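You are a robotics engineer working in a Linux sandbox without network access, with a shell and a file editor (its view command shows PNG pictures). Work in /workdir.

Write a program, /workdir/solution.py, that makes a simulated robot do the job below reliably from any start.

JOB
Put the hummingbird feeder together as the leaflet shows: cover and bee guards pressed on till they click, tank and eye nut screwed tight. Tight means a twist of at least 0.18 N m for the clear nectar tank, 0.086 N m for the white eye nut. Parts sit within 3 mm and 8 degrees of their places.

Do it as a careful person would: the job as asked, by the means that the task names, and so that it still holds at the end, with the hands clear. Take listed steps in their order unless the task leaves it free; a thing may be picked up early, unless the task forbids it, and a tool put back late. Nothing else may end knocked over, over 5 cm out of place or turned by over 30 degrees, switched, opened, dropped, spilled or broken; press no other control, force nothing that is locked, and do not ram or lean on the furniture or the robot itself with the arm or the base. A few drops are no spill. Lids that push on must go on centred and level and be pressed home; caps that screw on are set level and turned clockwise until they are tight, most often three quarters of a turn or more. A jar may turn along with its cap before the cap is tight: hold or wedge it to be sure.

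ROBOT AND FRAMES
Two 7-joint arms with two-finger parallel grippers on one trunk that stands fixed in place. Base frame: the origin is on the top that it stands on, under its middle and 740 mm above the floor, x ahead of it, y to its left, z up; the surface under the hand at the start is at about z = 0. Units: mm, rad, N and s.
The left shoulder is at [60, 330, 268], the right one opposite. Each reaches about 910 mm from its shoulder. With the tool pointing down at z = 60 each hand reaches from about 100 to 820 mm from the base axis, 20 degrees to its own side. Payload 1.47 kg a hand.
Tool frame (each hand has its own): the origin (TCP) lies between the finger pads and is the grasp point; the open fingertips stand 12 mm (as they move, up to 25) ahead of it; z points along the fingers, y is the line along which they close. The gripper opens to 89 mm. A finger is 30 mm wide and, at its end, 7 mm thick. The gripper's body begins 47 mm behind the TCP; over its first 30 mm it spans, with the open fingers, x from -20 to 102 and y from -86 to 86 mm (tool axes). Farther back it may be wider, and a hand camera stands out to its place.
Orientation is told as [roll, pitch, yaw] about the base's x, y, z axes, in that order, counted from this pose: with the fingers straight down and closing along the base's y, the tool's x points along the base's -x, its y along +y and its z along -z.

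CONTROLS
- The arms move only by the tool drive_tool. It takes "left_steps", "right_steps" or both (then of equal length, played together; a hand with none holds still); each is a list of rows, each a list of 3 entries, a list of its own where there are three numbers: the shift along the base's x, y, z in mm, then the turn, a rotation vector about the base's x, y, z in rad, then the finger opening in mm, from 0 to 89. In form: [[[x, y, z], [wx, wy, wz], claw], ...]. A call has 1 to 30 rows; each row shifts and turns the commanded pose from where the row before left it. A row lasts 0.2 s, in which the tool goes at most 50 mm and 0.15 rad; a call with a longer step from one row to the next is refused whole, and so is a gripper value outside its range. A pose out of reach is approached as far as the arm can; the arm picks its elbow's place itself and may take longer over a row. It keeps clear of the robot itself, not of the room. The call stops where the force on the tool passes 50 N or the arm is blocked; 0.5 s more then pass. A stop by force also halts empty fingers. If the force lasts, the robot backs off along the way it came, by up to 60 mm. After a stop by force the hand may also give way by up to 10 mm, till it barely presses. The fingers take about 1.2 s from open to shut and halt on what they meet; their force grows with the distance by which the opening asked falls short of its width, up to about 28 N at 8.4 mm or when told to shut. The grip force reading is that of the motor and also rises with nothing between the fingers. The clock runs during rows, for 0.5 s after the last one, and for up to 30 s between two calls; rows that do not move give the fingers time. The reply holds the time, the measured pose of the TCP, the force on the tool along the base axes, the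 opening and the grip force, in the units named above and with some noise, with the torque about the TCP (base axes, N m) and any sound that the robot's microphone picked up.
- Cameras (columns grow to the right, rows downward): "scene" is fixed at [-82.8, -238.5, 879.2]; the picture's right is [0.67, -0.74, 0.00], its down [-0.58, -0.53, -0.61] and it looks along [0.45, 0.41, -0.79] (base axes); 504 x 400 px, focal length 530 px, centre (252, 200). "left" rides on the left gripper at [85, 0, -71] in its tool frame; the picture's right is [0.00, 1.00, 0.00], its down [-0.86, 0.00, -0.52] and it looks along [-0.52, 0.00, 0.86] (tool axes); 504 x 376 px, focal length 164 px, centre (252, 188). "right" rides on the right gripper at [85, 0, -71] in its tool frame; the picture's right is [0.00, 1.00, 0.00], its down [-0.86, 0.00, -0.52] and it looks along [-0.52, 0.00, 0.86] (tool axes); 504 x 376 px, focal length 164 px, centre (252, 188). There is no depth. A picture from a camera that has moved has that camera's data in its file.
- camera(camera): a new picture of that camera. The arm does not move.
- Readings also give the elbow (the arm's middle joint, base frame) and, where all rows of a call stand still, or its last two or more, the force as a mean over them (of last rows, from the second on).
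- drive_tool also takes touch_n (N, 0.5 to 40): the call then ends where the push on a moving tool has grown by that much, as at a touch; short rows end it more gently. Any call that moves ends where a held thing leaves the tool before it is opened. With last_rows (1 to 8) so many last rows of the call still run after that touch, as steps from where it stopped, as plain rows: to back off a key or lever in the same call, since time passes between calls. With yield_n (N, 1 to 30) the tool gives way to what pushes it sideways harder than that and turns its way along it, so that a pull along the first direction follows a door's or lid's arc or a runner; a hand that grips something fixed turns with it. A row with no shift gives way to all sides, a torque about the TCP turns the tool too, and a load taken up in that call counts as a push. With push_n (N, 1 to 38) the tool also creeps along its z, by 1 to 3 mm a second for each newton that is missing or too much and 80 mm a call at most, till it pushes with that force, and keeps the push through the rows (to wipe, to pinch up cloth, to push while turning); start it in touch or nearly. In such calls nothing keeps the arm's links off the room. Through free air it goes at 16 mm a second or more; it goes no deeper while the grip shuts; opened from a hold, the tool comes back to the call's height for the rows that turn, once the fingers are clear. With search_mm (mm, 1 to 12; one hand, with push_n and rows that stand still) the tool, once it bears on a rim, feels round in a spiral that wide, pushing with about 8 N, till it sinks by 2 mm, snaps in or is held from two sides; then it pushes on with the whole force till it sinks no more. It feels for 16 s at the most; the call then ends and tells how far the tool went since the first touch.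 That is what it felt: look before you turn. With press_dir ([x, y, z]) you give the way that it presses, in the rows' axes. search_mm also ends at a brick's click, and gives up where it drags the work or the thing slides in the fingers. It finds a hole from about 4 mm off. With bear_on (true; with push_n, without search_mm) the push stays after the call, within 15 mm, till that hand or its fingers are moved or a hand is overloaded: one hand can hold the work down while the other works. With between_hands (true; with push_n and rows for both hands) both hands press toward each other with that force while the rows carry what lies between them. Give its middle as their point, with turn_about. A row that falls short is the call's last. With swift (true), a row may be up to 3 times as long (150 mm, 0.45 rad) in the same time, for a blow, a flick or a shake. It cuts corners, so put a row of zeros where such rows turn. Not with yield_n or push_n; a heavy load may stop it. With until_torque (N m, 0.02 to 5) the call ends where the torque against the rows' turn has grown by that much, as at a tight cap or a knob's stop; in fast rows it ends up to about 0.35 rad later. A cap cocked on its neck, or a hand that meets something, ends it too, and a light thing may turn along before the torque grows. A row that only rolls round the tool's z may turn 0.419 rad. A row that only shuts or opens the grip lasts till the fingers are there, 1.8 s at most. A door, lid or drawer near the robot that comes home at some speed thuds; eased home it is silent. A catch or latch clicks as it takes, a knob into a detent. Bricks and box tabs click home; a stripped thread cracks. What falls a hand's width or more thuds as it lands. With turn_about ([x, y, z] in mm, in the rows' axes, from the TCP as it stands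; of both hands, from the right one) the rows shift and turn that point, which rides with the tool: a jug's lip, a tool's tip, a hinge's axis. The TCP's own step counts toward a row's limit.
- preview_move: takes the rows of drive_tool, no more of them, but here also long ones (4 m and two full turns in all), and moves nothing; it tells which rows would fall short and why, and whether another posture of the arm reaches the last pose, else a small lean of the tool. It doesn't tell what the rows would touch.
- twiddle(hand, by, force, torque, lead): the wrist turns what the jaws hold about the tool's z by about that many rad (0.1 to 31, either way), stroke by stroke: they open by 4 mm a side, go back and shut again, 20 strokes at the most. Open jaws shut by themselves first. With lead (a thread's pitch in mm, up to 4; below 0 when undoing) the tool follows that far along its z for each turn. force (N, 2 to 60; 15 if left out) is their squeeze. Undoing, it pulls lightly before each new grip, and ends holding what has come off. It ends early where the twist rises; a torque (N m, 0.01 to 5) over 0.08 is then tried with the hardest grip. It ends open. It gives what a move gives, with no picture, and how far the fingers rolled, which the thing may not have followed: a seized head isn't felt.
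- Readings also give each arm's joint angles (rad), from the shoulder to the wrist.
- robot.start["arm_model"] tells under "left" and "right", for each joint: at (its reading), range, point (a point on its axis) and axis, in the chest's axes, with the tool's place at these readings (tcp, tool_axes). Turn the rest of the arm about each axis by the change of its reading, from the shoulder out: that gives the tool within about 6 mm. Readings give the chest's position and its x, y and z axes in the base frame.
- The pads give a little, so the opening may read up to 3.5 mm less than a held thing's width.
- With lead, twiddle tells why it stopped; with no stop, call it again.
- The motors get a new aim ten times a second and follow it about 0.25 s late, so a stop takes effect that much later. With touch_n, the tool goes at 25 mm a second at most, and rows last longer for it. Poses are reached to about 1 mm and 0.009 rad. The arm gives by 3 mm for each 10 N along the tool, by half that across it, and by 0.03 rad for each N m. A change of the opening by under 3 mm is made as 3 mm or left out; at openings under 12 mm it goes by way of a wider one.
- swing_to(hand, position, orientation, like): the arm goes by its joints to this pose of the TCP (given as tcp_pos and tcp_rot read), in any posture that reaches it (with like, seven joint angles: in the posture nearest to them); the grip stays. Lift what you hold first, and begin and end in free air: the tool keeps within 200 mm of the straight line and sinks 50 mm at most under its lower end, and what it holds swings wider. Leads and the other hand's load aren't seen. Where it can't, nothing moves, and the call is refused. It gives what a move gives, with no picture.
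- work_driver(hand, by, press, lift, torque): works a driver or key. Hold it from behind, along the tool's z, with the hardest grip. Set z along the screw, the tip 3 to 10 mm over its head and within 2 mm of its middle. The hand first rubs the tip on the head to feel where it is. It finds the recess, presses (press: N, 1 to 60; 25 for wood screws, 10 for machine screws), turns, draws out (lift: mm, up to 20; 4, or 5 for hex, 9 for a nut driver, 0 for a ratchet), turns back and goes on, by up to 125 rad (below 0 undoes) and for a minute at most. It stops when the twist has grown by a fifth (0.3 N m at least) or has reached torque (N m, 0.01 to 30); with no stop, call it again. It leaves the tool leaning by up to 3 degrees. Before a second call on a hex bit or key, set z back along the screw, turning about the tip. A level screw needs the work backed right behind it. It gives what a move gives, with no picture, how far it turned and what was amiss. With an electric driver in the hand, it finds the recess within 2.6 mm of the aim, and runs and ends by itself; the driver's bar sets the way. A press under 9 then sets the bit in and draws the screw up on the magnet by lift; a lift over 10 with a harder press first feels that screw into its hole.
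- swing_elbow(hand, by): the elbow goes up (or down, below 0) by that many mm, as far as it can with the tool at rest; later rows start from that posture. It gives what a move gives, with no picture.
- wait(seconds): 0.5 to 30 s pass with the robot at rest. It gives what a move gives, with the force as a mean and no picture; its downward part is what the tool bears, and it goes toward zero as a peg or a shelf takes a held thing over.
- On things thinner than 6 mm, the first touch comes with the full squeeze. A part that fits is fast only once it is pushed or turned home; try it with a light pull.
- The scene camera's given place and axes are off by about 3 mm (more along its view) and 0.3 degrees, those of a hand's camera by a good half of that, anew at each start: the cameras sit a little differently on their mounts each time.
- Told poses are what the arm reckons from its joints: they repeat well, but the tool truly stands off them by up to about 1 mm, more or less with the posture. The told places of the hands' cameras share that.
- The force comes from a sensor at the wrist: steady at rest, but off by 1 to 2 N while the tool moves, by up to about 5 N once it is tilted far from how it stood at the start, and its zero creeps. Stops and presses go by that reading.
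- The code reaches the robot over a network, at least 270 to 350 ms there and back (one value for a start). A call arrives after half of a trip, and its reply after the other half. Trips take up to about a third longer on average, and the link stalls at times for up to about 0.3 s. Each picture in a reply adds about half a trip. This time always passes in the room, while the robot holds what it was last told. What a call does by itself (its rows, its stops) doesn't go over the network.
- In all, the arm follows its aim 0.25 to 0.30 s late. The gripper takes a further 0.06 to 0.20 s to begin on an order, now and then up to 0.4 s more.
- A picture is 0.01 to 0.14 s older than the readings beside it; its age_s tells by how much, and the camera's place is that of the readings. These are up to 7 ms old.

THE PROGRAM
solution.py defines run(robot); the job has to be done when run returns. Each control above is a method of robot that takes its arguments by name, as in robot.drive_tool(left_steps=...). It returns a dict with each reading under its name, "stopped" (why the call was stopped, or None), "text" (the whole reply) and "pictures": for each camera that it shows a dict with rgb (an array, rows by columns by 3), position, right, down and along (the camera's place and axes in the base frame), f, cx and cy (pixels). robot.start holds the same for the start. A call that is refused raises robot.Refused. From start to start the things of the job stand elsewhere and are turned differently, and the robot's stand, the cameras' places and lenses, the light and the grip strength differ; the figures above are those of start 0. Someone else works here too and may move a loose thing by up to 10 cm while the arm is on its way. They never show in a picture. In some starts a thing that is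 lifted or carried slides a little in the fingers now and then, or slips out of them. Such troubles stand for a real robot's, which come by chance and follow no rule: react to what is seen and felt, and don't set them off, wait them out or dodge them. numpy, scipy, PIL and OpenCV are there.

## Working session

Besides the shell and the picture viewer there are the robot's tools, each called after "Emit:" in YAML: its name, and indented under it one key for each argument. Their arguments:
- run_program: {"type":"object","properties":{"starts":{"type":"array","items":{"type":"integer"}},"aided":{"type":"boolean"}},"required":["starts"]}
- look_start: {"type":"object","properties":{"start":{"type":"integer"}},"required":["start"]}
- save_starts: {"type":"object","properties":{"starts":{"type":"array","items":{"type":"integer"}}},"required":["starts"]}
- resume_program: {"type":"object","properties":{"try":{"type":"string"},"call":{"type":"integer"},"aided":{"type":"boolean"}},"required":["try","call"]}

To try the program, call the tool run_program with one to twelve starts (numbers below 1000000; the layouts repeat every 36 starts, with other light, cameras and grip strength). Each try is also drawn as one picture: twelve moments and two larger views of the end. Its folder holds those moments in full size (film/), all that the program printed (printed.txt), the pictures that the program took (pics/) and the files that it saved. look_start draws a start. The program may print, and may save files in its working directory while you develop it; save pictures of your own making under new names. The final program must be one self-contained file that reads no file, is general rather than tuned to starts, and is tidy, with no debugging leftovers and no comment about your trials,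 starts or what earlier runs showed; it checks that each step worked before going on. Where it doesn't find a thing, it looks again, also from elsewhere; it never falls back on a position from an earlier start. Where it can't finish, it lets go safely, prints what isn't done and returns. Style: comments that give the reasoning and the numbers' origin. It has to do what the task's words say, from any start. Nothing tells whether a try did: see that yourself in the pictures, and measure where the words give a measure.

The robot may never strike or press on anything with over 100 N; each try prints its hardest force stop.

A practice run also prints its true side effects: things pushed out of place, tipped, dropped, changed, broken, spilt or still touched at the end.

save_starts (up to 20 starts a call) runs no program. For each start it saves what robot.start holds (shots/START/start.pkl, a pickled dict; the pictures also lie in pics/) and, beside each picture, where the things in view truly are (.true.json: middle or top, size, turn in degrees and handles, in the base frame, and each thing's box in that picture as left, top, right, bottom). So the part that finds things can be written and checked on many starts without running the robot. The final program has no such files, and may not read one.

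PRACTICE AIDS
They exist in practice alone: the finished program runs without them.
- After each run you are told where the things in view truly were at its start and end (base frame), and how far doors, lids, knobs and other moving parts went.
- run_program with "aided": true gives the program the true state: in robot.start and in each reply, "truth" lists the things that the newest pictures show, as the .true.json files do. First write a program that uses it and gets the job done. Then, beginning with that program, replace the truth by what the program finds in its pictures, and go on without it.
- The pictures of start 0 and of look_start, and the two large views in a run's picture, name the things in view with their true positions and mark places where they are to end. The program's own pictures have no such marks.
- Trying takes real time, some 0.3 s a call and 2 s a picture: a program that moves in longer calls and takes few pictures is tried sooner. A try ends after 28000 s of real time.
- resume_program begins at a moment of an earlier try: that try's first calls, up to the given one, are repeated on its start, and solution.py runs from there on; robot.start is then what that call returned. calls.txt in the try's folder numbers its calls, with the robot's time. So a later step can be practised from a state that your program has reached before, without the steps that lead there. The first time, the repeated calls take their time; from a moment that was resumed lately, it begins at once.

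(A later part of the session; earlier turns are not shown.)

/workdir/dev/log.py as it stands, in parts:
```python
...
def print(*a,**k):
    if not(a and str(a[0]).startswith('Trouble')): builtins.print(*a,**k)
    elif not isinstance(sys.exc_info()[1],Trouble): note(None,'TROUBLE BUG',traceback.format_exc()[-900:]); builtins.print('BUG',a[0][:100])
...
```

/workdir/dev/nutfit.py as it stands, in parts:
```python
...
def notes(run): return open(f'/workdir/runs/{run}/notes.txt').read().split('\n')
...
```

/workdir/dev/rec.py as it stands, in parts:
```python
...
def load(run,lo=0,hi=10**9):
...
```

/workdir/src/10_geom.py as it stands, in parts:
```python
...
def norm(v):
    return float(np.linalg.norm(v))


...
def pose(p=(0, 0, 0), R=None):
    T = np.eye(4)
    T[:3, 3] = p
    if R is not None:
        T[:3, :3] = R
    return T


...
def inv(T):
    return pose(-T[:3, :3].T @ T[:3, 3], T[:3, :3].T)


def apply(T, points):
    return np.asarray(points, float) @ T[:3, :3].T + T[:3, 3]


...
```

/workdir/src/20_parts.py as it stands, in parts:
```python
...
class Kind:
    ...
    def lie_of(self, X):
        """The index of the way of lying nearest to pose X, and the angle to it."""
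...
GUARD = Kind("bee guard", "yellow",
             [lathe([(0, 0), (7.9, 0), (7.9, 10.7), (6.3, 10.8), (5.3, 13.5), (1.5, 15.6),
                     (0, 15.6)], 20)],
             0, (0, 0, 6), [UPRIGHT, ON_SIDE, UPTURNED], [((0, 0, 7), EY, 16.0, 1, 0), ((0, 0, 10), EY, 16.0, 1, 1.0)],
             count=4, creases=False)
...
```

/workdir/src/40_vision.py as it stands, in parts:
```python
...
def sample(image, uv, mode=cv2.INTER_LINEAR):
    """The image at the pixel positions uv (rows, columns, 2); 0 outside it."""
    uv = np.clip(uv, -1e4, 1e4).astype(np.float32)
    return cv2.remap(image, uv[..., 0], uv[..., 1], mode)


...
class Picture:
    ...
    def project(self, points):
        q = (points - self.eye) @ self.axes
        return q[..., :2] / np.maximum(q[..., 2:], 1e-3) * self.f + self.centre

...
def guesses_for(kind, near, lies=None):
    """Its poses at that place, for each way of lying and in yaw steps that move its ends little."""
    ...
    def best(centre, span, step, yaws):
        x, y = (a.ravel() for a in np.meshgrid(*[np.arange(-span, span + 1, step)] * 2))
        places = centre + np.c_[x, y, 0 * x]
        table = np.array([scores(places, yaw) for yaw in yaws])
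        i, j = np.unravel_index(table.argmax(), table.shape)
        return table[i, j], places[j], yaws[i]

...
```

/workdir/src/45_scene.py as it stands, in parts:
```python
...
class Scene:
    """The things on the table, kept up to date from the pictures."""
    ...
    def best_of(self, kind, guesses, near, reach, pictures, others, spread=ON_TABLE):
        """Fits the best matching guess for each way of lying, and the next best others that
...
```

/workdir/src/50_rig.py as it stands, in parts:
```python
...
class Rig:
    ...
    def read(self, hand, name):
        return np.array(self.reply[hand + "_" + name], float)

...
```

```bash
cd /workdir && sed -n 341,660p src/80_job.py; cat src/90_run.py; cat dev/r1.py dev/log.py dev/rec.py dev/t3.py
```

```text
                return
            self.rise(hand, T[2, 3] + step.entry + 10)
            if load.slid:
                break
        self.put_down()

    def make_fast(self, step, rest):
        """Screws or presses the load home, lets go and checks it; False if it isn't on its thread."""
        hand, name = self.load.hand, step.kind.name
        if step.torque and not self.screw(step, rest @ self.load.G):
            return False
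        self.press(hand, step.press)
        thing = self.let_go()
        # A pop while screwing is the cover's; a push down the feeder's axis clicks it on again.
        for _ in range(3):
            if (step.kind is GUARD and not self.clicked()) or (step.torque and self.last_heard() == "pop"):
                self.press_on_top(hand, thing)
        if step.press and not self.clicked():
            raise Trouble(f"the {name} did not click")
        if self.last_heard() == "pop":
            self.doubts.append(f"something came unclicked when the {name} was fitted")
        self.check_seat(hand, step, thing, inv(self.cover_pose()) @ rest)
        return True

    def slide_in(self, step, T):
        """Lowers the load into its seat, feeling for the hole if it bears on the rim."""
        rig, hand = self.rig, self.load.hand

        def is_in():
            return rig.tool(hand)[2, 3] - T[2, 3] <= step.proud or self.clicked()

        if not self.lower(T, 10, 7):
            return False
        self.note("touch", step.kind.name, (rig.tool(hand) - T)[:3, 3])
        if not is_in():
            rig.stand(hand, 3, push_n=9, search_mm=3, press_dir=[0, 0, -1])
            if not is_in():     # it may have found the hole and be jammed in it
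                rig.drive(hand, [shifted(rig.tool(hand), 4 * EZ)])
                if not self.lower(T, 10, 7):
                    return False
            self.note("after search", (rig.tool(hand) - T)[:3, 3])
        return is_in()

    def caught(self):
        """Pulls lightly: a load that has caught brings the feeder's weight (1.8 N and more) with
        it, and is then set down again."""
        rig, load = self.rig, self.load
        rig.play(load.hand, rig.slide(load.hand, 7 * EZ, 3) + rig.still(load.hand, 3))
        extra = load.weight - rig.read(load.hand, "contact_force")[2]
        self.note("pull", extra)
        if extra > 0.9:
            rig.play(load.hand, rig.slide(load.hand, -6 * EZ, 4))
        return extra > 0.9

    def last_heard(self):
        """A push fit snaps or clicks as it takes, and pops when it comes apart."""
        return (["nothing"] + re.findall("snap|click|pop", " ".join(self.rig.sounds)))[-1]

    def clicked(self):
        return self.last_heard() in ("snap", "click")

    def hold_back(self, hand, start):
        """Under load the arm creeps outward and would drag the feeder; this shift undoes that.
        The arm gives by 0.15 mm for each newton across the tool."""
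        off = start - self.rig.tool(hand)[:3, 3] + 0.15 * self.rig.read(hand, "contact_force")
        shift = np.clip(off, -2, 2) * (1, 1, 0)
        self.held_back = self.held_back + shift
        return shift

    def relieve(self, hand):
        """Takes the push off, and those shifts with it, or the hand would spring on letting go."""
        rig, shift, self.held_back = self.rig, -self.held_back, np.zeros(3)
        if rig.read(hand, "contact_force")[2] > 5:
            rig.play(hand, rig.slide(hand, shift, 6), push_n=3, press_dir=[0, 0, -1])

    def press(self, hand, most):
        """Pushes harder and harder till the click is heard. Past the 38 N that push_n goes to,
        each mm that the arm is told to sink adds 2.2 N."""
        rig, start = self.rig, self.rig.tool(hand)[:3, 3]
        for push in (15, 22, 28, 33, 38, 42, 45, 48):
            if self.clicked() or push > most:
                break
            back = self.hold_back(hand, start)
            if push <= 38:
                rig.play(hand, rig.slide(hand, back, 5), push_n=push, press_dir=[0, 0, -1])
            else:
                sink = np.clip((push - rig.read(hand, "contact_force")[2]) / 2.2, 0, 2.5)
                rig.play(hand, rig.slide(hand, back - sink * EZ, 2) + rig.still(hand, 2))
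            self.note("press", push, rig.tool(hand)[:3, 3] - start, rig.read(hand, "contact_force"), rig.sounds)
        self.relieve(hand)

    def press_on_top(self, hand, thing):
        """The pads can't push as hard as the shut fingertips can."""
        rig, at = self.rig, self.rig.tool(hand)
        top = apply(thing.X, (0, 0, thing.kind.hull[:, 2].max()))
        T = turned(at, align(at[:3, 2], -EZ), at[:3, 3])
        T[:3, 3] = top + (tip_z(0) + 12) * EZ
        self.rise(hand, T[2, 3])
        rig.fingers(hand, 0)
        rig.drive(hand, [T])
        rig.settle_at(hand, T)
        rig.drive(hand, [shifted(T, -25 * EZ)], mm=1.5, touch_n=5)
        self.press(hand, 48)
        rig.play(hand, rig.slide(hand, 20 * EZ, 3))

    def roll(self, hand):
        return self.rig.arms[hand].polar(self.rig.tool(hand), self.rig.joints(hand))[3]

    def turn(self, hand, angle, row, shift=np.zeros(3), **options):
        """Turns the tool clockwise in rows of that many rad; gives the reason if it was stopped."""
        count = math.ceil(abs(angle) / row)
        rows = [[(shift / count).tolist(), [0, 0, -angle / count], 0]] * count
        return self.rig.play(hand, rows, **options)

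    def screw(self, step, T):
        """Turns the load clockwise, stroke by stroke, till it is tight; T: the tool's pose then.
        False: it has not caught the thread, or was cocked and has been turned back."""
        rig, hand = self.rig, self.load.hand
        start, zeros = rig.tool(hand)[:3, 3], [rig.twist(hand)]
        length = 2 * PI * THREAD / step.pitch
        total, best = 0.0, 0.0
        for _ in range(30):
            if self.roll(hand) < -2.1 or not self.holds():
                if len(zeros) == 1 and not (self.holds() and self.caught()):
                    return False
                place = np.r_[start[:2], max(start[2] - total / length * THREAD, T[2, 3])]
                zeros.append(self.regrip(place))
            before, zero = self.roll(hand), np.mean(zeros[-4:])
            # With so light a push the feeder turns along before harm is done.
            stopped = self.turn(hand, before + 2.5, 0.2, push_n=7, until_torque=0.6 * step.torque)
            twist = rig.twist(hand) - zero
            self.note("twist", twist, total + before - self.roll(hand), stopped is not None, rig.tool(hand)[:3, 3], rig.read(hand, "contact_force"))
            if stopped or twist > 0.6 * step.torque or total > 1.3 * length:
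                best = max(best, self.tighten(hand, step.torque, zero))
            total += before - self.roll(hand)
            if best > step.torque and len(zeros) == 1 and rig.tool(hand)[2, 3] > T[2, 3] + THREAD / 2:
                self.turn(hand, -total - 0.3, 0.1)
                return False
            if best > 1.5 * step.torque or total > 1.8 * length:
                break
        if best < 1.1 * step.torque:
            self.doubts.append(f"the {step.kind.name} is not tight ({best:.2f} N m)")
        return True

    def tighten(self, hand, torque, zero):
        """Short turns, up to 1.5 times the twist asked for; gives the most that was reached.
        The feeder is held by its friction on the table, 10 to 15 mm times the push. A hard push
        on its top can lever the cover off, so the push grows only when the twist doesn't."""
        rig, start = self.rig, self.rig.tool(hand)[:3, 3]
        best, push = 0.0, 90 * torque
        for count in range(24):
            if best > 1.5 * torque or self.roll(hand) < -2.6 or (count > 6 and best < 0.6 * torque):
                break
            self.turn(hand, 0.06, 0.015, self.hold_back(hand, start), push_n=min(push, 36))
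            twist = rig.twist(hand) - zero
            self.note("tighten", twist, push, rig.tool(hand)[:3, 3] - start, rig.read(hand, "contact_force"))
            if 0.6 * torque < twist < best + 0.15 * torque:
                push += 12 * torque
            best = max(best, twist)
        self.relieve(hand)
        return best

    def regrip(self, place):
        """Lets go, winds the wrist back and grips again there; gives the torque sensor's zero."""
        rig, load, hand = self.rig, self.load, self.load.hand
        at, angle = rig.tool(hand), PI if load.kind.fold else 1.45 * PI
        at = turned(at, align(at[:3, 2], -EZ), at[:3, 3])
        again = pose(place, rot(angle * EZ) @ at[:3, :3])
        # The fingers have to clear the nut's eye, and the palm the tank's stem.
        rig.asked[hand] = open_for(max(load.width, 29))
        up = [shifted(turned(at, a * EZ, at[:3, 3]), 8 * EZ) for a in (0, angle / 2, angle)]
        rig.play(hand, rig.still(hand, 1) + rig.rows(hand, up[:1])
                 + rig.rows(hand, up[1:], rad=0.4, start=up[0]) + rig.rows(hand, [again], start=up[-1]))
        rig.settle_at(hand, again, 1.0)
        zero = rig.twist(hand)
        rig.fingers(hand, 0)
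        if not self.holds():
            self.lost = self.let_go().middle
            raise Trouble(f"the new grip on the {load.kind.name} failed")
        return zero

    def on_thread(self, step):
        """The part of a step that has been left standing on its thread, if any."""
        seat = self.cover_pose() @ step.seats[0]
        return next((t for t in self.scene.loose(step.kind) if step.torque and t.X[2, 2] > 0.98
                     and norm((t.X - seat)[:2, 3]) < 30 and abs((t.X - seat)[2, 3]) < 15), None)

    def go_on_screwing(self, step, thing):
        """Grips such a part where it stands, without lifting it."""
        hand = self.fitters()[0]
        self.measure_base(hand, None, apply(thing.X, thing.kind.hull)[:, 2].max() + 60)
        self.inspect(hand, thing)
        plan = self.on_thread(step) and self.plan(thing, lambda _: self.seats(step), [hand])
        if plan:
            plan.lifted = plan.pick
            self.take(thing, plan)
            self.rig.sounds.clear()
            self.load.weight = 0.0
            if not self.make_fast(step, plan.rest):
                self.put_down()

    def check_seat(self, hand, step, thing, place):
        """Looks whether the part is in its seat; if not, it is looked for like a fallen one."""
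        scene, kind = self.scene, step.kind
        if kind is COVER:
            scene.things.remove(self.base())
            thing.kind, thing.X, self.feeder = BOWL, upright(thing.X, COVER_SEAT), thing
        else:
            thing.seat, thing.X = place, self.feeder.X @ place
        top = max(apply(t.X, t.kind.hull)[:, 2].max() for t in self.feeder_parts())
        pictures = self.measure_base(hand, self.rig.tool(hand), top + 55)
        if kind is not COVER:
            others = [t for t in scene.things if t is not thing]
            X, found = fit(kind, thing.X, pictures, (2, 2, 4, 0.1, 0.1, 0.2), (4, 2, 1.5), others=others)
            overlap = match(kind, [thing.X], thing.middle, 2, scene.masks(kind, thing.middle, pictures, others))[0][0]
            self.note("seated", kind.name, (X - thing.X)[:3, 3], kind.turn_between(X, thing.X) / DEG, found, overlap)
            if found < 0.5 and overlap < 0.3 and not (step.press or step.torque):
                scene.things.remove(thing)
                self.lost = thing.middle
                raise Trouble(f"the {kind.name} is not in its seat")
        self.tries, self.detours, self.barred = 0, 0, []

    def make_room(self, width, kinds=PARTS):
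        """Moves away the parts that are within that width of where the feeder will be. Before
        the cover is on, it is first given the turn that keeps the feeder clearest of all else."""
        for _ in range(6):
            base = self.base()
            things = [t for t in self.scene.things
                      if t is not base and t.seat is None and t.kind is not COVER]
            if self.feeder is None:
                def crowding(yaw):
                    X = pose(base.X[:3, 3], rot(EZ * yaw))
                    return sum((1 if t.kind in PARTS else 3) * max(25 - beside_feeder(t, X), 0) ** 2
                               for t in things)
                self.yaw = min(np.arange(0, 90, 5) * DEG, key=crowding)
            close = [t for t in things if t.kind in kinds and not t.moved
                     and beside_feeder(t, self.cover_pose()) < width]
            if not close:
                return
            plan = self.fetch(close[0].kind, None, close[0])
            if plan:
                self.put_down(plan)

    def advance(self, step):
        """One try at bringing one part of the step nearer to its seat."""
        if TANK in self.scene.missing():        # standing, it is tall enough to be in the arms' way
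            self.find(TANK)
        if self.on_thread(step):
            return self.go_on_screwing(step, self.on_thread(step))
        if self.detours == 3:       # something may be in the hand's way at the seat
            self.detours += 1
            self.make_room(35)
        elif step.kind is COVER and self.tries < 3:
            self.make_room(10)
        elif step.kind is TANK and self.tries < 3:      # the hat will keep the hand that far off
            self.make_room(75, (MOAT, NUT))
        plan = self.fetch(step.kind, step)
        if plan and isinstance(plan.goal, Seat):
            self.fit_on(step, plan)
        elif plan:
            self.detours += 1
            self.put_down(plan)

    def recover(self):
        """After trouble: looks where a part has fallen, and frees the hands."""
        rig, load = self.rig, self.load
        if load is not None and not self.holds():
            self.load, self.lost = None, rig.tool(load.hand)[:3, 3]
        if self.lost is not None:
            near, self.lost = self.lost, None
            self.look_round(near)
        if self.load is not None:
            self.put_down()

    def next_step(self):
        return next((step for step in STEPS if self.free_seats(step)), None)

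    def prepare(self):
        self.find_leaflet()
        self.get_ready()
        self.survey()

    def go_on(self):
        if self.scene.table is None:
            self.prepare()
        self.recover()
        self.advance(self.next_step())

    def free_hands(self):
        """Sets down what is still held, right where it is if there is no better place."""
        rig = self.rig
        if self.load is not None:
            attempt(self.recover)
        if self.load is not None:
            at = rig.tool(self.load.hand)
            rig.drive(self.load.hand, [shifted(at, -at[2, 3] * EZ)], mm=5, touch_n=3)
            self.let_go()

    def build(self):
        """Gives up after ten tries at one part, or when the arms have run into things thrice."""
        while self.next_step() and self.tries < 10 and self.bumps < 3:
            self.tries += 1
            attempt(self.go_on)
        attempt(self.free_hands)
        for hand in HANDS:
            attempt(self.step_aside, hand)

    def undone(self):
        """What is still to be done, in words."""
        if self.feeder is None:
            return ["the cover is not on the basin, and nothing is fitted to it"]
        return self.doubts + [f"{len(self.free_seats(step))} x {step.kind.name} not fitted"
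                              for step in STEPS if self.free_seats(step)]


def run(robot):
    builder = Builder(robot)
    builder.build()
    undone = builder.undone()
    print("Not done: " + "; ".join(undone) + "." if undone else "The feeder is put together.")
def run(robot):
    if RESUME:
        start=pickle.load(open(RESUME.rsplit('/',1)[0]+'/record.pkl','rb'))
        robot.start.update({k:v for k,v in start.items() if k not in robot.start})
    b=Builder(robot); B_.append(b)
    try:
        if RESUME: load_state(b,RESUME); b.tries-=1
        b.build()
        note(b,'END',b.undone()); print('END',b.undone())
    except Exception: traceback.print_exc(file=LOG); LOG.flush(); print(traceback.format_exc()[-600:])


import time, pickle, traceback
np.set_printoptions(precision=2,suppress=True,linewidth=170)
def swivel(arm,q):
    e,w=(T[:3,3] for T in arm.frames(q)[3:5]); d=unit(w-arm.shoulder); up=unit(EZ-d*d[2]); v=e-arm.shoulder; v=v-d*(v@d)
    return math.atan2(v@np.cross(d,up),v@up)
LOG=open('log.txt','w'); NOTES=open('notes.txt','w'); NC=[0]; T0=time.time(); REC=open('record.pkl','wb')
def pack(r):
    r=dict(r); r['pictures']={k:dict(v,rgb=cv2.imencode('.png',np.asarray(v['rgb']))[1]) for k,v in (r.get('pictures') or {}).items()}; return r
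_call=Rig.call
def call(self,control,**k):
    t=time.time()
    if NC[0]==0: pickle.dump(pack(self.robot.start),REC)
    try: raw=getattr(self.robot,control)(**k)
    except self.robot.Refused as e:
        NC[0]+=1; pickle.dump((control,str(e)),REC); print(NC[0],control,'REFUSED',e,file=LOG); raise
    pickle.dump((control,pack(raw)),REC); REC.flush()
    class Once:
        def __getattr__(s,n): return lambda **k: raw
    robot,self.robot=self.robot,Once()
    try: r=_call(self,control,**k)
    finally: self.robot=robot
    NC[0]+=1
    hs=[h for h in HANDS if h+'_steps' in k or k.get('hand')==h or k.get('camera')==h] or [h for h in HANDS if self.asked[h]<89][:1]
    for h in hs:
        extra=[l.replace('the force on the tool changed by as much as was asked','touch').split('; the commanded')[0][:200] for l in r['text'].split('\n') if not any(w in l for w in('tcp_','contact_force','ft_torque','opening:','finger_force','joint angles','_elbow','chest','clock','mean force','joints allow'))]
        opts={a:b for a,b in k.items() if not a.endswith('_steps') and a not in('hand','camera','press_dir')}
        if control in('camera','preview_move'): print(NC[0],control[:3],h[0],[e for e in extra if e not in('taken','every row is in reach')] or '',file=LOG)
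        else: print(NC[0],control[:3],h[0],len(k.get(h+'_steps',[])),opts or '','p',r[h+'_tcp_pos'],'r',np.array(r[h+'_tcp_rot']),'F',r[h+'_contact_force'],'Tz',r[h+'_ft_torque'][2],'op',r[h+'_opening'],'sw',round(swivel(self.arms[h],r[h+'_joint angles'])/DEG),'q7',r[h+'_joint angles'][6],extra or '',file=LOG)
    LOG.flush(); return r
Rig.call=call
def show(X): return f"{X[:3,3].round(1)} yaw {heading(X[:3,0])/DEG:.1f} tilt {angle_between(X[:3,2],EZ)/DEG:.1f}"
def fmt(w):
    if isinstance(w,np.ndarray) and w.shape==(4,4): return show(w)
    if isinstance(w,Plan): return f"{w.hand} {type(w.goal).__name__} cost {w.cost:.2f} w {w.width} lean {lean_of(w.pick)/DEG:.0f}>{lean_of(w.rest@w.G)/DEG:.0f} to {w.rest[:3,3].round()}"
    if isinstance(w,(float,np.floating)): return f"{w:.2f}"
    return str(w)
def note(self,*words):
    for f in (NOTES,LOG): print(f'#{NC[0]} {time.time()-T0:.0f}s',*map(fmt,words),file=f); f.flush()
Watcher.note=note
def spy(cls,name,after):
    f=getattr(cls,name)
    def g(self,*a,**k):
        r=f(self,*a,**k); after(self,r,*a); return r
    setattr(cls,name,g)
spy(Watcher,'survey',lambda s,r,*a:note(s,'survey',[k.name for k in s.scene.missing()],' '.join(f"{t.kind.name.split()[-1][:3]}{t.kind.lie_of(t.X)[0]}:{t.rating:.2f}" for t in s.scene.things if t.kind is not BOWL)))
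spy(Watcher,'inspect',lambda s,r,h,t,*a:note(s,'inspect',t.kind.name,t in s.scene.things,t.X,getattr(t,'marks',''),len(s.scene.things)))
_T=Trouble.__init__
def _ti(self,*a): _T(self,*a); note(None,'TROUBLE',*a)
Trouble.__init__=_ti

PICS=[]
spy(Rig,'picture',lambda s,r,*a:(PICS.append(r),setattr(r,'call',NC[0]),len(PICS)>24 and PICS.pop(0)))
class Pk(pickle.Pickler):
    def persistent_id(s,o): return o.name if isinstance(o,Kind) else None
class Up(pickle.Unpickler):
    def persistent_load(s,n): return next(k for k in KINDS+[BOWL] if k.name==n)
def save_state(b):
    def T(t): return None if t is None else dict(t.__dict__)
    d={k:v for k,v in b.__dict__.items() if k not in('rig','scene','feeder','load')}
    Pk(open(f'state_{NC[0]}.pkl','wb')).dump((d,{k:(v.__dict__ if k=='table' else v) for k,v in b.scene.__dict__.items() if k not in('things','log')},[T(t) for t in b.scene.things],
        None if b.feeder is None else b.scene.things.index(b.feeder),b.rig.mounts,b.rig.asked,b.rig.reply|{'pictures':{}}))
def load_state(b,path):
    d,sc,things,fi,mounts,asked,reply=Up(open(path,'rb')).load()
    b.__dict__.update(d); b.scene.__dict__.update(sc); b.scene.things=[]; b.scene.table=Table(**sc['table'])
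    for t in things: x=Thing(t['kind'],t['X']); x.__dict__.update(t); b.scene.things.append(x)
    b.feeder=None if fi is None else b.scene.things[fi]; b.rig.mounts,b.rig.asked=mounts,asked; b.rig.reply.update(reply)
_adv=Builder.advance
def adv(self,step):
    try: save_state(self)
    except Exception: traceback.print_exc(file=LOG)
    note(self,'=====',step.kind.name,'try',self.tries); return _adv(self,step)
Builder.advance=adv
import builtins
def print(*a,**k):
    if not(a and str(a[0]).startswith('Trouble')): builtins.print(*a,**k)
    elif not isinstance(sys.exc_info()[1],Trouble): note(None,'TROUBLE BUG',traceback.format_exc()[-900:]); builtins.print('BUG',a[0][:100])
import sys; B_=[]
# load(run) -> rig, {call: Picture}
import os,glob,pickle,types,time,sys
os.environ['OMP_NUM_THREADS']='1'
for f in sorted(glob.glob('/workdir/src/*.py')): exec(compile(open(f).read(),f,'exec'))
np.set_printoptions(precision=2,suppress=True,linewidth=170)
def unpack(r):
    r=dict(r); r['pictures']={k:dict(v,rgb=cv2.imdecode(v['rgb'],1)) for k,v in r['pictures'].items()}; return r
def load(run,lo=0,hi=10**9):
    f=open(f'/workdir/runs/{run}/record.pkl','rb'); w=Watcher(types.SimpleNamespace(start=unpack(pickle.load(f)))); rig=w.rig; n=0; P={}
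    w.find_leaflet()
    while n<hi:
        try: c,r=pickle.load(f)
        except EOFError: break
        n+=1
        if isinstance(r,str): continue
        rig.reply.update({k:v for k,v in r.items() if k!='pictures'})
        if c=='camera' and n>=lo:
            (h,s),=unpack(r)['pictures'].items(); P[n]=rig.picture(h,s) if h!='scene' else Picture(s,rig.shapes())
    return w,P
def show(X): return f"{X[:3,3].round(1)} yaw {heading(X[:3,0])/DEG:.0f} tilt {angle_between(X[:3,2],EZ)/DEG:.0f}"
def overlay(pics,items,path='v/a.png',size=300,zoom=1.3):
    tiles=[]; h=size//2
    for p in pics:
        kind,X=items[0]; c=p.project(apply(X,kind.middle)); d=(apply(X,kind.middle)-p.eye)@p.axes[:,2]; s=h/(max(kind.radius,22)/d*p.f*zoom)
        M=np.array([[s,0,h-s*c[0]],[0,s,h-s*c[1]]]); im=cv2.warpAffine(p.rgb,M,(size,size),flags=cv2.INTER_CUBIC); im=(np.clip(im/255,0,1)**.7*255).astype(np.uint8)
        for kind,X in items:
            _,uv,_,o=model_edges(kind,X,p,[],kind.creases)
            for (u,v),oo in zip(uv*s+M[:,2],o):
                if 0<=u<size-1 and 0<=v<size-1: im[int(v+.5),int(u+.5)]=(0,255,255) if oo else (255,0,255)
        tiles.append(im)
    im=np.concatenate(tiles,1)[...,::-1]
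    if path: cv2.imwrite(path,im)
    return im
def brief(S): return ' '.join(f"{t.kind.name.split()[-1][:3]}{t.kind.lie_of(t.X)[0]}:{t.rating:.2f}" for t in S.things)
exec(open('/workdir/dev/rec.py').read())
import re
# every guard inspection: rating of each lie
k=GUARD
for d in sorted(sum((glob.glob(f'/workdir/runs/{a}*') for a in sys.argv[1:]),[])):
    L=re.findall(r'#(\d+) \d+s inspect bee guard True \[(.*?)\] yaw \S+ tilt (\S+)',open(d+'/notes.txt').read())
    if not L: continue
    w,P=load(d.split('/')[-1],int(L[0][0])-8,int(L[-1][0])); S=w.scene
    for n,p,t in L:
        n=int(n); pics=[P[i] for i in sorted(i for i in P if n-8<=i<=n)[-2:]]; p=np.array(p.split(),float); near=np.r_[p[:2],7.8]
        f=S.best_of(k,guesses_for(k,near),near,12,pics,[]); best={}
        for x in sorted(f,key=lambda x:x.rating): best[k.lie_of(x.X)[0]]=x
        top=sorted(f,key=lambda x:-x.rating)
        print(d[-7:],n,'t'+t.split('.')[0],'->',k.lie_of(top[0].X)[0],' '.join(f'{k.lie_of(x.X)[0]}:{x.rating:.2f}' for x in top),end=' | ',flush=True)
    print()
```

```bash
cd /workdir && cat > dev/g1.py <<'E'
exec(open('/workdir/dev/rec.py').read())
import re
# collect every guard inspection (pictures + fitted upright pose) into a pickle of top-face patches
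k=GUARD; out=[]
for d in sorted(sum((glob.glob(f'/workdir/runs/{a}*') for a in sys.argv[1:]),[])):
    if not os.path.exists(d+'/notes.txt') or not os.path.exists(d+'/record.pkl'): continue
    L=re.findall(r'#(\d+) \d+s inspect bee guard True \[(.*?)\] yaw \S+ tilt (\S+)',open(d+'/notes.txt').read())
    if not L: continue
    try: w,P=load(d.split('/')[-1],int(L[0][0])-8,int(L[-1][0]))
    except Exception as e: print(d,e); continue
    S=w.scene
    for n,p,t in L:
        n=int(n); pics=[P[i] for i in sorted(i for i in P if n-8<=i<=n)[-2:]]; p=np.array(p.split(),float)
        for q in pics: q.cache={}; q.rgb=q.rgb.astype(np.uint8)
        out.append((d.split('/')[-1],n,p,float(t),pics))
    print(d,len(L),flush=True)
pickle.dump(out,open('/workdir/dev/guards.pkl','wb'))
E
ls runs | tr '\n' ' '; timeout 550 python3 dev/g1.py 034 033 032 031 030; ls -la dev/guards.pkl
```

```text
002_start1 004_start0 005_start0 006_start3 007_start0 008_start0 009_start0 010_start0 011_start0 012_start0 013_start0 014_start0 015_start0 016_start0 017_start10 017_start14 017_start18 018_start0 018_start12 018_start14 018_start17 018_start2 018_start20 018_start27 018_start6 018_start7 019_start0 020_start0 021_start0 022_start0 023_start0 024_start0 025_start0 026_start0 027_start0 028_start1 028_start10 028_start12 028_start14 028_start5 028_start7 029_start0 030_start1 030_start10 030_start11 030_start12 030_start14 030_start17 030_start6 030_start7 031_start1 031_start10 031_start11 031_start12 031_start14 031_start17 031_start6 031_start7 032_start12 033_start12 033_start14 033_start15 033_start17 033_start18 033_start20 033_start33 033_start6 034_start13 034_start16 034_start19 034_start2 034_start21 034_start4 034_start8 034_start9 /workdir/runs/031_start1 4
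/workdir/runs/031_start10 4
/workdir/runs/031_start11 4
/workdir/runs/031_start12 16
/workdir/runs/031_start14 4
/workdir/runs/031_start17 13
/workdir/runs/031_start6 2
/workdir/runs/031_start7 5
/workdir/runs/033_start12 6
/workdir/runs/033_start14 4
/workdir/runs/033_start15 4
/workdir/runs/033_start17 5
/workdir/runs/033_start18 4
/workdir/runs/033_start20 4
/workdir/runs/033_start33 6
/workdir/runs/033_start6 4
/workdir/runs/034_start13 4
/workdir/runs/034_start16 4
/workdir/runs/034_start19 4
/workdir/runs/034_start2 12
/workdir/runs/034_start21 8
/workdir/runs/034_start4 12
/workdir/runs/034_start9 4
-rw-r--r-- 1 agent agent 167449217 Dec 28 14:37 dev/guards.pkl
```

```bash
cd /workdir && cat > dev/g2.py <<'E'
exec(open('/workdir/dev/rec.py').read())
D=pickle.load(open('/workdir/dev/guards.pkl','rb')); k=GUARD
S=Scene(); R=[]
for run,n,p,t,pics in D:
    for q in pics: q.rgb=q.rgb.astype(np.float32)
    near=np.r_[p[:2],7.8]
    f=S.best_of(k,guesses_for(k,near),near,12,pics,[]); best={}
    for x in sorted(f,key=lambda x:x.rating): best[k.lie_of(x.X)[0]]=x
    R.append({l:(x.X,x.rating,x.marks) for l,x in best.items()})
    for q in pics: q.cache={}; q.rgb=q.rgb.astype(np.uint8)
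pickle.dump(R,open('/workdir/dev/guards_fit.pkl','wb'))
E
time python3 dev/g2.py
cat > dev/g3.py <<'E'
exec(open('/workdir/dev/rec.py').read())
D=pickle.load(open('/workdir/dev/guards.pkl','rb')); R=pickle.load(open('/workdir/dev/guards_fit.pkl','rb')); k=GUARD
tiles=[]
for i,((run,n,p,t,pics),r) in enumerate(zip(D,R)):
    if not (int(sys.argv[1])<=i<int(sys.argv[2])): continue
    X=max(r.values(),key=lambda x:x[1])[0] if r else pose(p); c=apply(X,k.middle)
    row=[]
    for q in pics:
        t_=np.linspace(-14,14,70); x,y=np.meshgrid(c[0]+t_,c[1]+t_)
        im=sample(q.rgb,q.project(np.stack([x,y,0*x+14],-1)),cv2.INTER_CUBIC); row.append(im)
    im=np.concatenate(row,1); im=np.ascontiguousarray(np.r_[np.zeros((12,140,3),np.uint8),im])
    cv2.putText(im,f"{i} {run[1:3]}s{run[9:]}@{n}",(1,10),0,0.36,(255,255,255),1); tiles.append(im)
while len(tiles)%9: tiles.append(tiles[0]*0)
cv2.imwrite('v/a.png',np.concatenate([np.concatenate(tiles[i:i+9],1) for i in range(0,len(tiles),9)])[...,::-1])
E
python3 dev/g3.py 0 200
```

```text
real	0m24.771s
user	0m23.066s
sys	0m0.846s
Traceback (most recent call last):
  File "/workdir/dev/g3.py", line 11, in <module>
    im=np.concatenate(row,1); im=np.ascontiguousarray(np.r_[np.zeros((12,140,3),np.uint8),im])
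                                                      ~~~~~^^^^^^^^^^^^^^^^^^^^^^^^^^^^^^^^^^
ValueError: all the input array dimensions except for the concatenation axis must match exactly, but along dimension 1, the array at index 0 has size 140 and the array at index 1 has size 70
```

View /workdir/v/a.png

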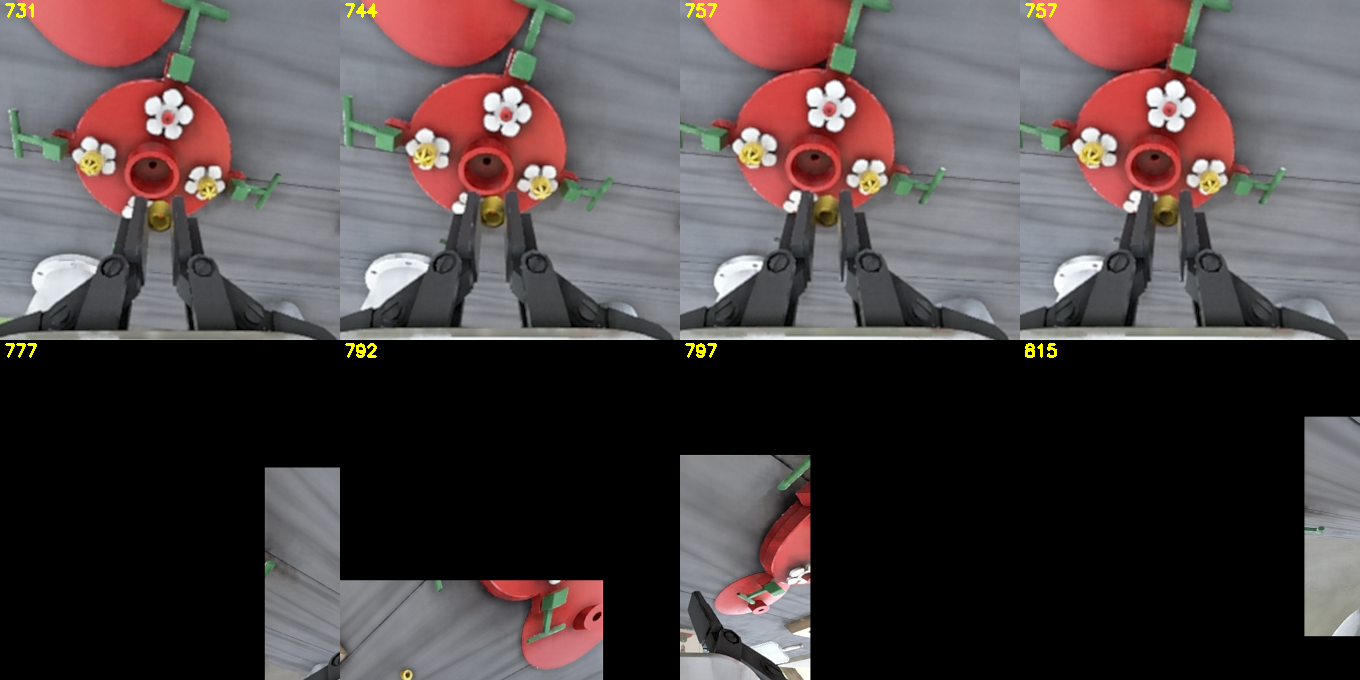

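```bash
cd /workdir && sed -i 's/^    im=np.concatenate(row,1)/    row+=[row[0]*0]*(2-len(row))\n    im=np.concatenate(row,1)/' dev/g3.py && python3 dev/g3.py 0 200
```

```text
(no output)
```

View /workdir/v/a.png

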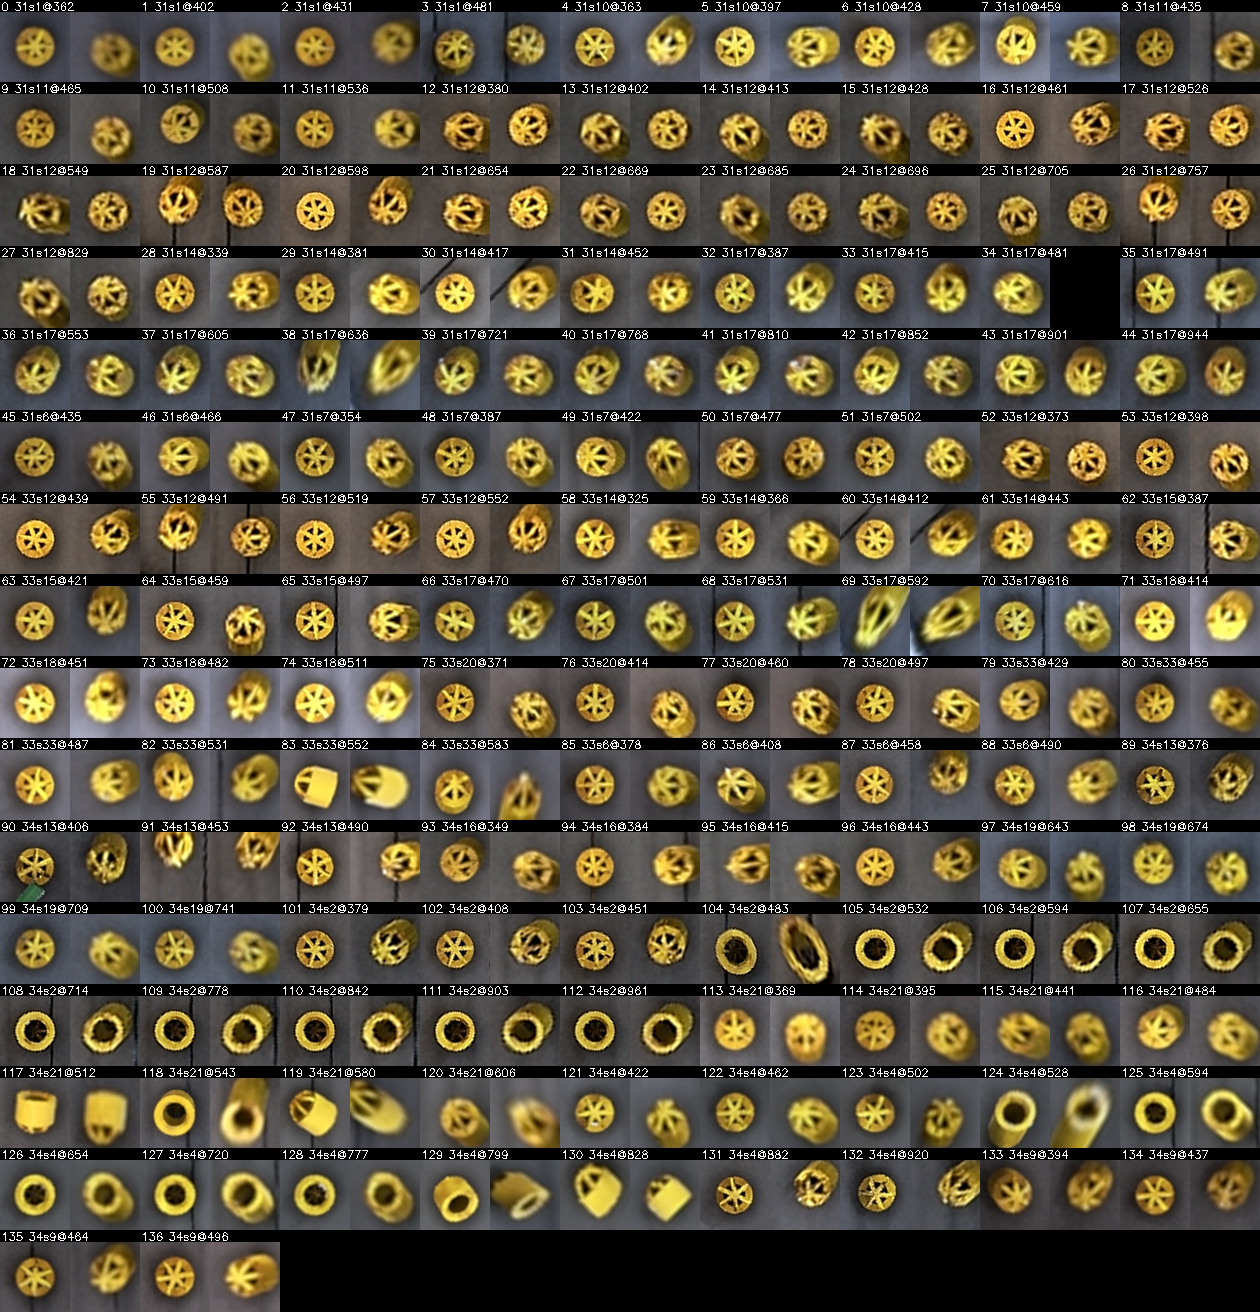

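```bash
cd /workdir && cat > dev/g4.py <<'E'
exec(open('/workdir/dev/rec.py').read())
D=pickle.load(open('/workdir/dev/guards.pkl','rb')); R=pickle.load(open('/workdir/dev/guards_fit.pkl','rb')); k=GUARD
UP=set(range(104,113))|{118}|set(range(124,129)); SIDE={83,117,119,129,130}
def sh(X,p):
    core,rim=(k.middle+s*(k.fine-k.middle) for s in (0.35,0.8))
    L=lambda q:sample(p.rgb.astype(np.float32)@np.array([.5,.5,0],np.float32),p.project(apply(X,q))[None])[0]
    eye=apply(inv(X),p.eye); mouth=eye+(core-eye)*eye[2]/(eye[2]-core[:,2:])
    inside=(eye[2]<0)&(np.linalg.norm(mouth[:,:2],axis=1)<4.6)
    return inside.mean(),L(core).mean()/np.percentile(L(rim),80)
for i,((run,n,p,t,pics),r) in enumerate(zip(D,R)):
    tr=2 if i in UP else 1 if i in SIDE else 0
    if tr==0 and i%5 and i not in(103,113,123,136,69,38,91): continue
    print(i,'T',tr,' | '.join(f"{l}: {x[1]:.2f} z{apply(x[0],k.middle)[2]:.1f} "+' '.join('%.1f/%.2f'%sh(x[0],q) for q in pics) for l,x in sorted(r.items())))
E
python3 dev/g4.py
```

```text
0 T 0 0: 0.84 z7.9 0.0/0.96 0.0/0.75 | 1: 0.63 z8.0 0.0/0.97 0.0/0.74 | 2: 0.73 z7.8 1.0/0.96 0.4/0.72
5 T 0 0: 0.87 z7.8 0.0/0.90 0.0/0.84 | 1: 0.65 z8.0 0.0/0.90 0.0/0.82 | 2: 0.88 z7.8 1.0/0.90 0.4/0.82
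10 T 0 0: 0.82 z7.8 0.0/0.69 0.0/0.66 | 1: 0.65 z8.0 0.0/0.74 0.0/0.71 | 2: 0.82 z1.3 0.6/0.57 0.5/0.75
15 T 0 0: 0.74 z7.8 0.0/0.59 0.0/0.75 | 1: 0.63 z8.0 0.0/0.52 0.0/0.79 | 2: 0.77 z3.8 0.2/0.79 0.6/0.66
20 T 0 0: 0.78 z7.9 0.0/0.85 0.0/0.59 | 1: 0.60 z8.0 0.0/0.83 0.0/0.62 | 2: 0.79 z2.8 1.0/0.86 0.4/0.70
25 T 0 0: 0.72 z7.8 0.0/0.69 0.0/0.70 | 1: 0.63 z8.0 0.0/0.69 0.0/0.67 | 2: 0.73 z3.7 0.4/0.65 0.7/0.73
30 T 0 0: 0.88 z7.8 0.0/0.90 0.0/0.80 | 1: 0.63 z8.0 0.0/0.88 0.0/0.78 | 2: 0.86 z7.8 1.0/0.90 0.4/0.76
35 T 0 0: 0.83 z7.9 0.0/0.93 0.0/0.66 | 1: 0.71 z8.0 0.0/0.96 0.0/0.65 | 2: 0.89 z7.8 1.0/0.93 0.4/0.66
38 T 0 0: 0.83 z7.8 0.0/0.79 0.0/0.75 | 1: 0.64 z8.0 0.0/0.79 0.0/0.79 | 2: 0.82 z7.8 0.0/0.64 0.0/0.70
40 T 0 0: 0.70 z7.9 0.0/0.70 0.0/0.79 | 1: 0.65 z8.0 0.0/0.73 0.0/0.67 | 2: 0.78 z7.8 0.6/0.69 0.7/0.77
45 T 0 0: 0.83 z7.8 0.0/0.96 0.0/0.65 | 1: 0.65 z8.1 0.0/0.96 0.0/0.68 | 2: 0.84 z7.8 1.0/0.95 0.4/0.66
50 T 0 0: 0.71 z7.8 0.0/0.88 0.0/0.79 | 1: 0.64 z8.0 0.0/0.76 0.0/0.75 | 2: 0.78 z7.8 0.7/0.84 0.9/0.72
55 T 0 0: 0.79 z7.8 0.0/0.53 0.0/0.83 | 1: 0.71 z8.0 0.0/0.58 0.0/0.81 | 2: 0.80 z2.0 0.3/0.70 0.7/0.67
60 T 0 0: 0.88 z7.8 0.0/0.94 0.0/0.57 | 1: 0.59 z8.0 0.0/0.94 0.0/0.58 | 2: 0.89 z7.8 1.0/0.93 0.4/0.55
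65 T 0 0: 0.89 z7.8 0.0/0.87 0.0/0.65 | 1: 0.67 z8.0 0.0/0.87 0.0/0.66 | 2: 0.89 z7.8 1.0/0.89 0.4/0.65
69 T 0 0: 0.88 z7.9 0.0/0.93 0.0/0.87 | 1: 0.71 z8.0 0.4/0.88 0.5/0.81 | 2: 0.78 z7.8 0.0/0.84 0.0/0.77
70 T 0 0: 0.84 z7.9 0.0/0.96 0.0/0.79 | 1: 0.64 z8.0 0.0/0.94 0.0/0.78 | 2: 0.90 z7.8 1.0/0.95 0.4/0.78
75 T 0 0: 0.87 z7.9 0.0/0.88 0.0/0.75 | 1: 0.63 z8.0 0.0/0.85 0.0/0.79 | 2: 0.79 z1.9 1.0/0.89 0.4/0.70
80 T 0 0: 0.87 z7.9 0.0/0.93 0.0/0.70 | 1: 0.63 z8.0 0.0/0.92 0.0/0.68 | 2: 0.86 z3.4 1.0/0.94 0.4/0.81
83 T 1 0: 0.69 z12.7 0.0/0.96 0.0/0.87 | 1: 0.78 z8.1 0.0/0.94 0.0/0.68 | 2: 0.72 z7.8 1.0/0.93 0.2/0.67
85 T 0 0: 0.86 z7.8 0.0/0.93 0.0/0.68 | 1: 0.71 z8.0 0.0/0.90 0.0/0.69 | 2: 0.87 z7.8 1.0/0.92 0.4/0.67
90 T 0 0: 0.84 z7.8 0.0/0.88 0.0/0.64 | 1: 0.62 z8.0 0.0/0.85 0.0/0.67 | 2: 0.85 z7.8 1.0/0.86 0.4/0.65
91 T 0 0: 0.77 z3.5 0.0/0.68 0.0/0.61 | 1: 0.62 z3.3 0.0/0.66 0.0/0.65 | 2: 0.75 z-1.1 0.1/0.73 0.2/0.76
95 T 0 0: 0.78 z7.8 0.0/0.59 0.0/0.56 | 1: 0.60 z8.0 0.0/0.58 0.0/0.54 | 2: 0.79 z1.2 0.1/0.78 0.3/0.60
100 T 0 0: 0.83 z7.9 0.0/0.92 0.0/0.87 | 1: 0.66 z8.0 0.0/0.97 0.0/0.86 | 2: 0.85 z7.8 1.0/0.94 0.4/0.83
103 T 0 0: 0.85 z7.9 0.0/0.83 0.0/0.71 | 1: 0.64 z8.0 0.0/0.82 0.0/0.69 | 2: 0.86 z2.8 1.0/0.80 0.6/0.79
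104 T 2 0: 0.40 z12.0 0.0/0.17 0.0/0.22 | 1: 0.51 z8.0 0.0/0.15 0.0/0.67 | 2: 0.48 z7.8 0.4/0.10 0.0/0.52
105 T 2 0: 0.80 z13.3 0.0/0.11 0.0/0.17 | 1: 0.69 z8.0 0.0/0.11 0.0/0.56 | 2: 0.86 z7.8 1.0/0.11 0.4/0.59
106 T 2 0: 0.78 z13.5 0.0/0.12 0.0/0.20 | 1: 0.68 z8.0 0.0/0.11 0.0/0.61 | 2: 0.84 z7.8 1.0/0.12 0.4/0.63
107 T 2 0: 0.81 z13.2 0.0/0.13 0.0/0.20 | 1: 0.67 z8.0 0.0/0.13 0.0/0.49 | 2: 0.86 z7.8 1.0/0.14 0.4/0.51
108 T 2 0: 0.77 z12.8 0.0/0.11 0.0/0.22 | 1: 0.65 z8.0 0.0/0.11 0.0/0.54 | 2: 0.84 z7.8 1.0/0.12 0.4/0.55
109 T 2 0: 0.80 z13.7 0.0/0.13 0.0/0.22 | 1: 0.70 z8.0 0.0/0.13 0.0/0.54 | 2: 0.87 z7.8 1.0/0.13 0.4/0.56
110 T 2 0: 0.77 z12.9 0.0/0.13 0.0/0.22 | 1: 0.67 z8.0 0.0/0.14 0.0/0.59 | 2: 0.84 z7.8 1.0/0.14 0.4/0.58
111 T 2 0: 0.79 z13.0 0.0/0.12 0.0/0.19 | 1: 0.71 z8.0 0.0/0.12 0.0/0.53 | 2: 0.86 z7.8 1.0/0.12 0.4/0.54
112 T 2 0: 0.80 z13.4 0.0/0.11 0.0/0.20 | 1: 0.68 z8.0 0.0/0.12 0.0/0.57 | 2: 0.85 z7.8 1.0/0.12 0.4/0.60
113 T 0 0: 0.90 z7.9 0.0/0.97 0.0/0.79 | 1: 0.74 z8.0 0.0/0.94 0.0/0.80 | 2: 0.90 z7.8 1.0/0.96 0.6/0.79
115 T 0 0: 0.87 z7.9 0.0/0.67 0.0/0.76 | 1: 0.78 z8.0 0.0/0.67 0.0/0.85 | 2: 0.87 z7.8 0.2/0.67 0.4/0.74
117 T 1 0: 0.61 z7.8 0.0/1.00 0.0/0.89 | 1: 0.70 z8.0 0.0/1.00 0.0/0.85 | 2: 0.69 z7.8 1.0/1.00 0.4/0.83
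118 T 2 0: 0.77 z13.7 0.0/0.14 0.0/0.42 | 1: 0.61 z8.0 0.0/0.28 0.0/0.94 | 2: 0.84 z7.8 0.9/0.17 0.0/0.91
119 T 1 0: 0.81 z7.9 0.0/0.79 0.0/0.65 | 1: 0.82 z8.0 0.0/0.72 0.0/0.64 | 2: 0.80 z7.8 0.6/0.78 0.0/0.65
120 T 0 0: 0.75 z7.8 0.0/0.75 0.0/0.68 | 1: 0.64 z8.0 0.0/0.74 0.0/0.70 | 2: 0.74 z7.8 0.3/0.75 0.0/0.68
123 T 0 0: 0.82 z7.9 0.0/0.99 0.0/0.68 | 1: 0.59 z8.1 0.0/0.98 0.0/0.68 | 2: 0.82 z3.6 1.0/1.00 0.4/0.82
124 T 2 0: 0.68 z7.8 0.0/0.74 0.0/0.79 | 1: 0.72 z8.0 0.1/0.59 0.6/0.83 | 2: 0.77 z7.8 0.2/0.63 0.0/0.78
125 T 2 0: 0.83 z13.3 0.0/0.14 0.0/0.31 | 1: 0.73 z8.0 0.0/0.15 0.0/0.65 | 2: 0.89 z7.8 1.0/0.14 0.4/0.64
126 T 2 0: 0.84 z12.8 0.0/0.17 0.0/0.36 | 1: 0.67 z8.0 0.0/0.17 0.0/0.65 | 2: 0.91 z7.8 1.0/0.17 0.4/0.64
127 T 2 0: 0.82 z13.1 0.0/0.14 0.0/0.29 | 1: 0.71 z8.0 0.0/0.15 0.0/0.63 | 2: 0.89 z7.8 1.0/0.14 0.4/0.60
128 T 2 0: 0.80 z12.6 0.0/0.19 0.0/0.36 | 1: 0.69 z8.0 0.0/0.18 0.0/0.63 | 2: 0.88 z7.8 1.0/0.19 0.4/0.63
129 T 1 0: 0.48 z12.9 0.0/0.75 0.0/0.85 | 1: 0.54 z8.0 0.0/0.71 0.0/0.82 | 2: 0.51 z7.8 1.0/0.77 0.3/0.80
130 T 1 0: 0.57 z7.8 0.0/0.85 0.0/1.00 | 1: 0.83 z8.0 0.0/0.83 0.0/0.99 | 2: 0.60 z7.8 0.5/0.85 1.0/1.00
135 T 0 0: 0.88 z7.8 0.0/1.00 0.0/0.77 | 1: 0.66 z8.0 0.0/0.99 0.0/0.76 | 2: 0.87 z2.9 1.0/1.00 0.4/0.80
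136 T 0 0: 0.83 z7.8 0.0/0.94 0.0/0.66 | 1: 0.68 z8.0 0.0/0.95 0.0/0.64 | 2: 0.91 z7.8 1.0/0.95 0.4/0.69
```

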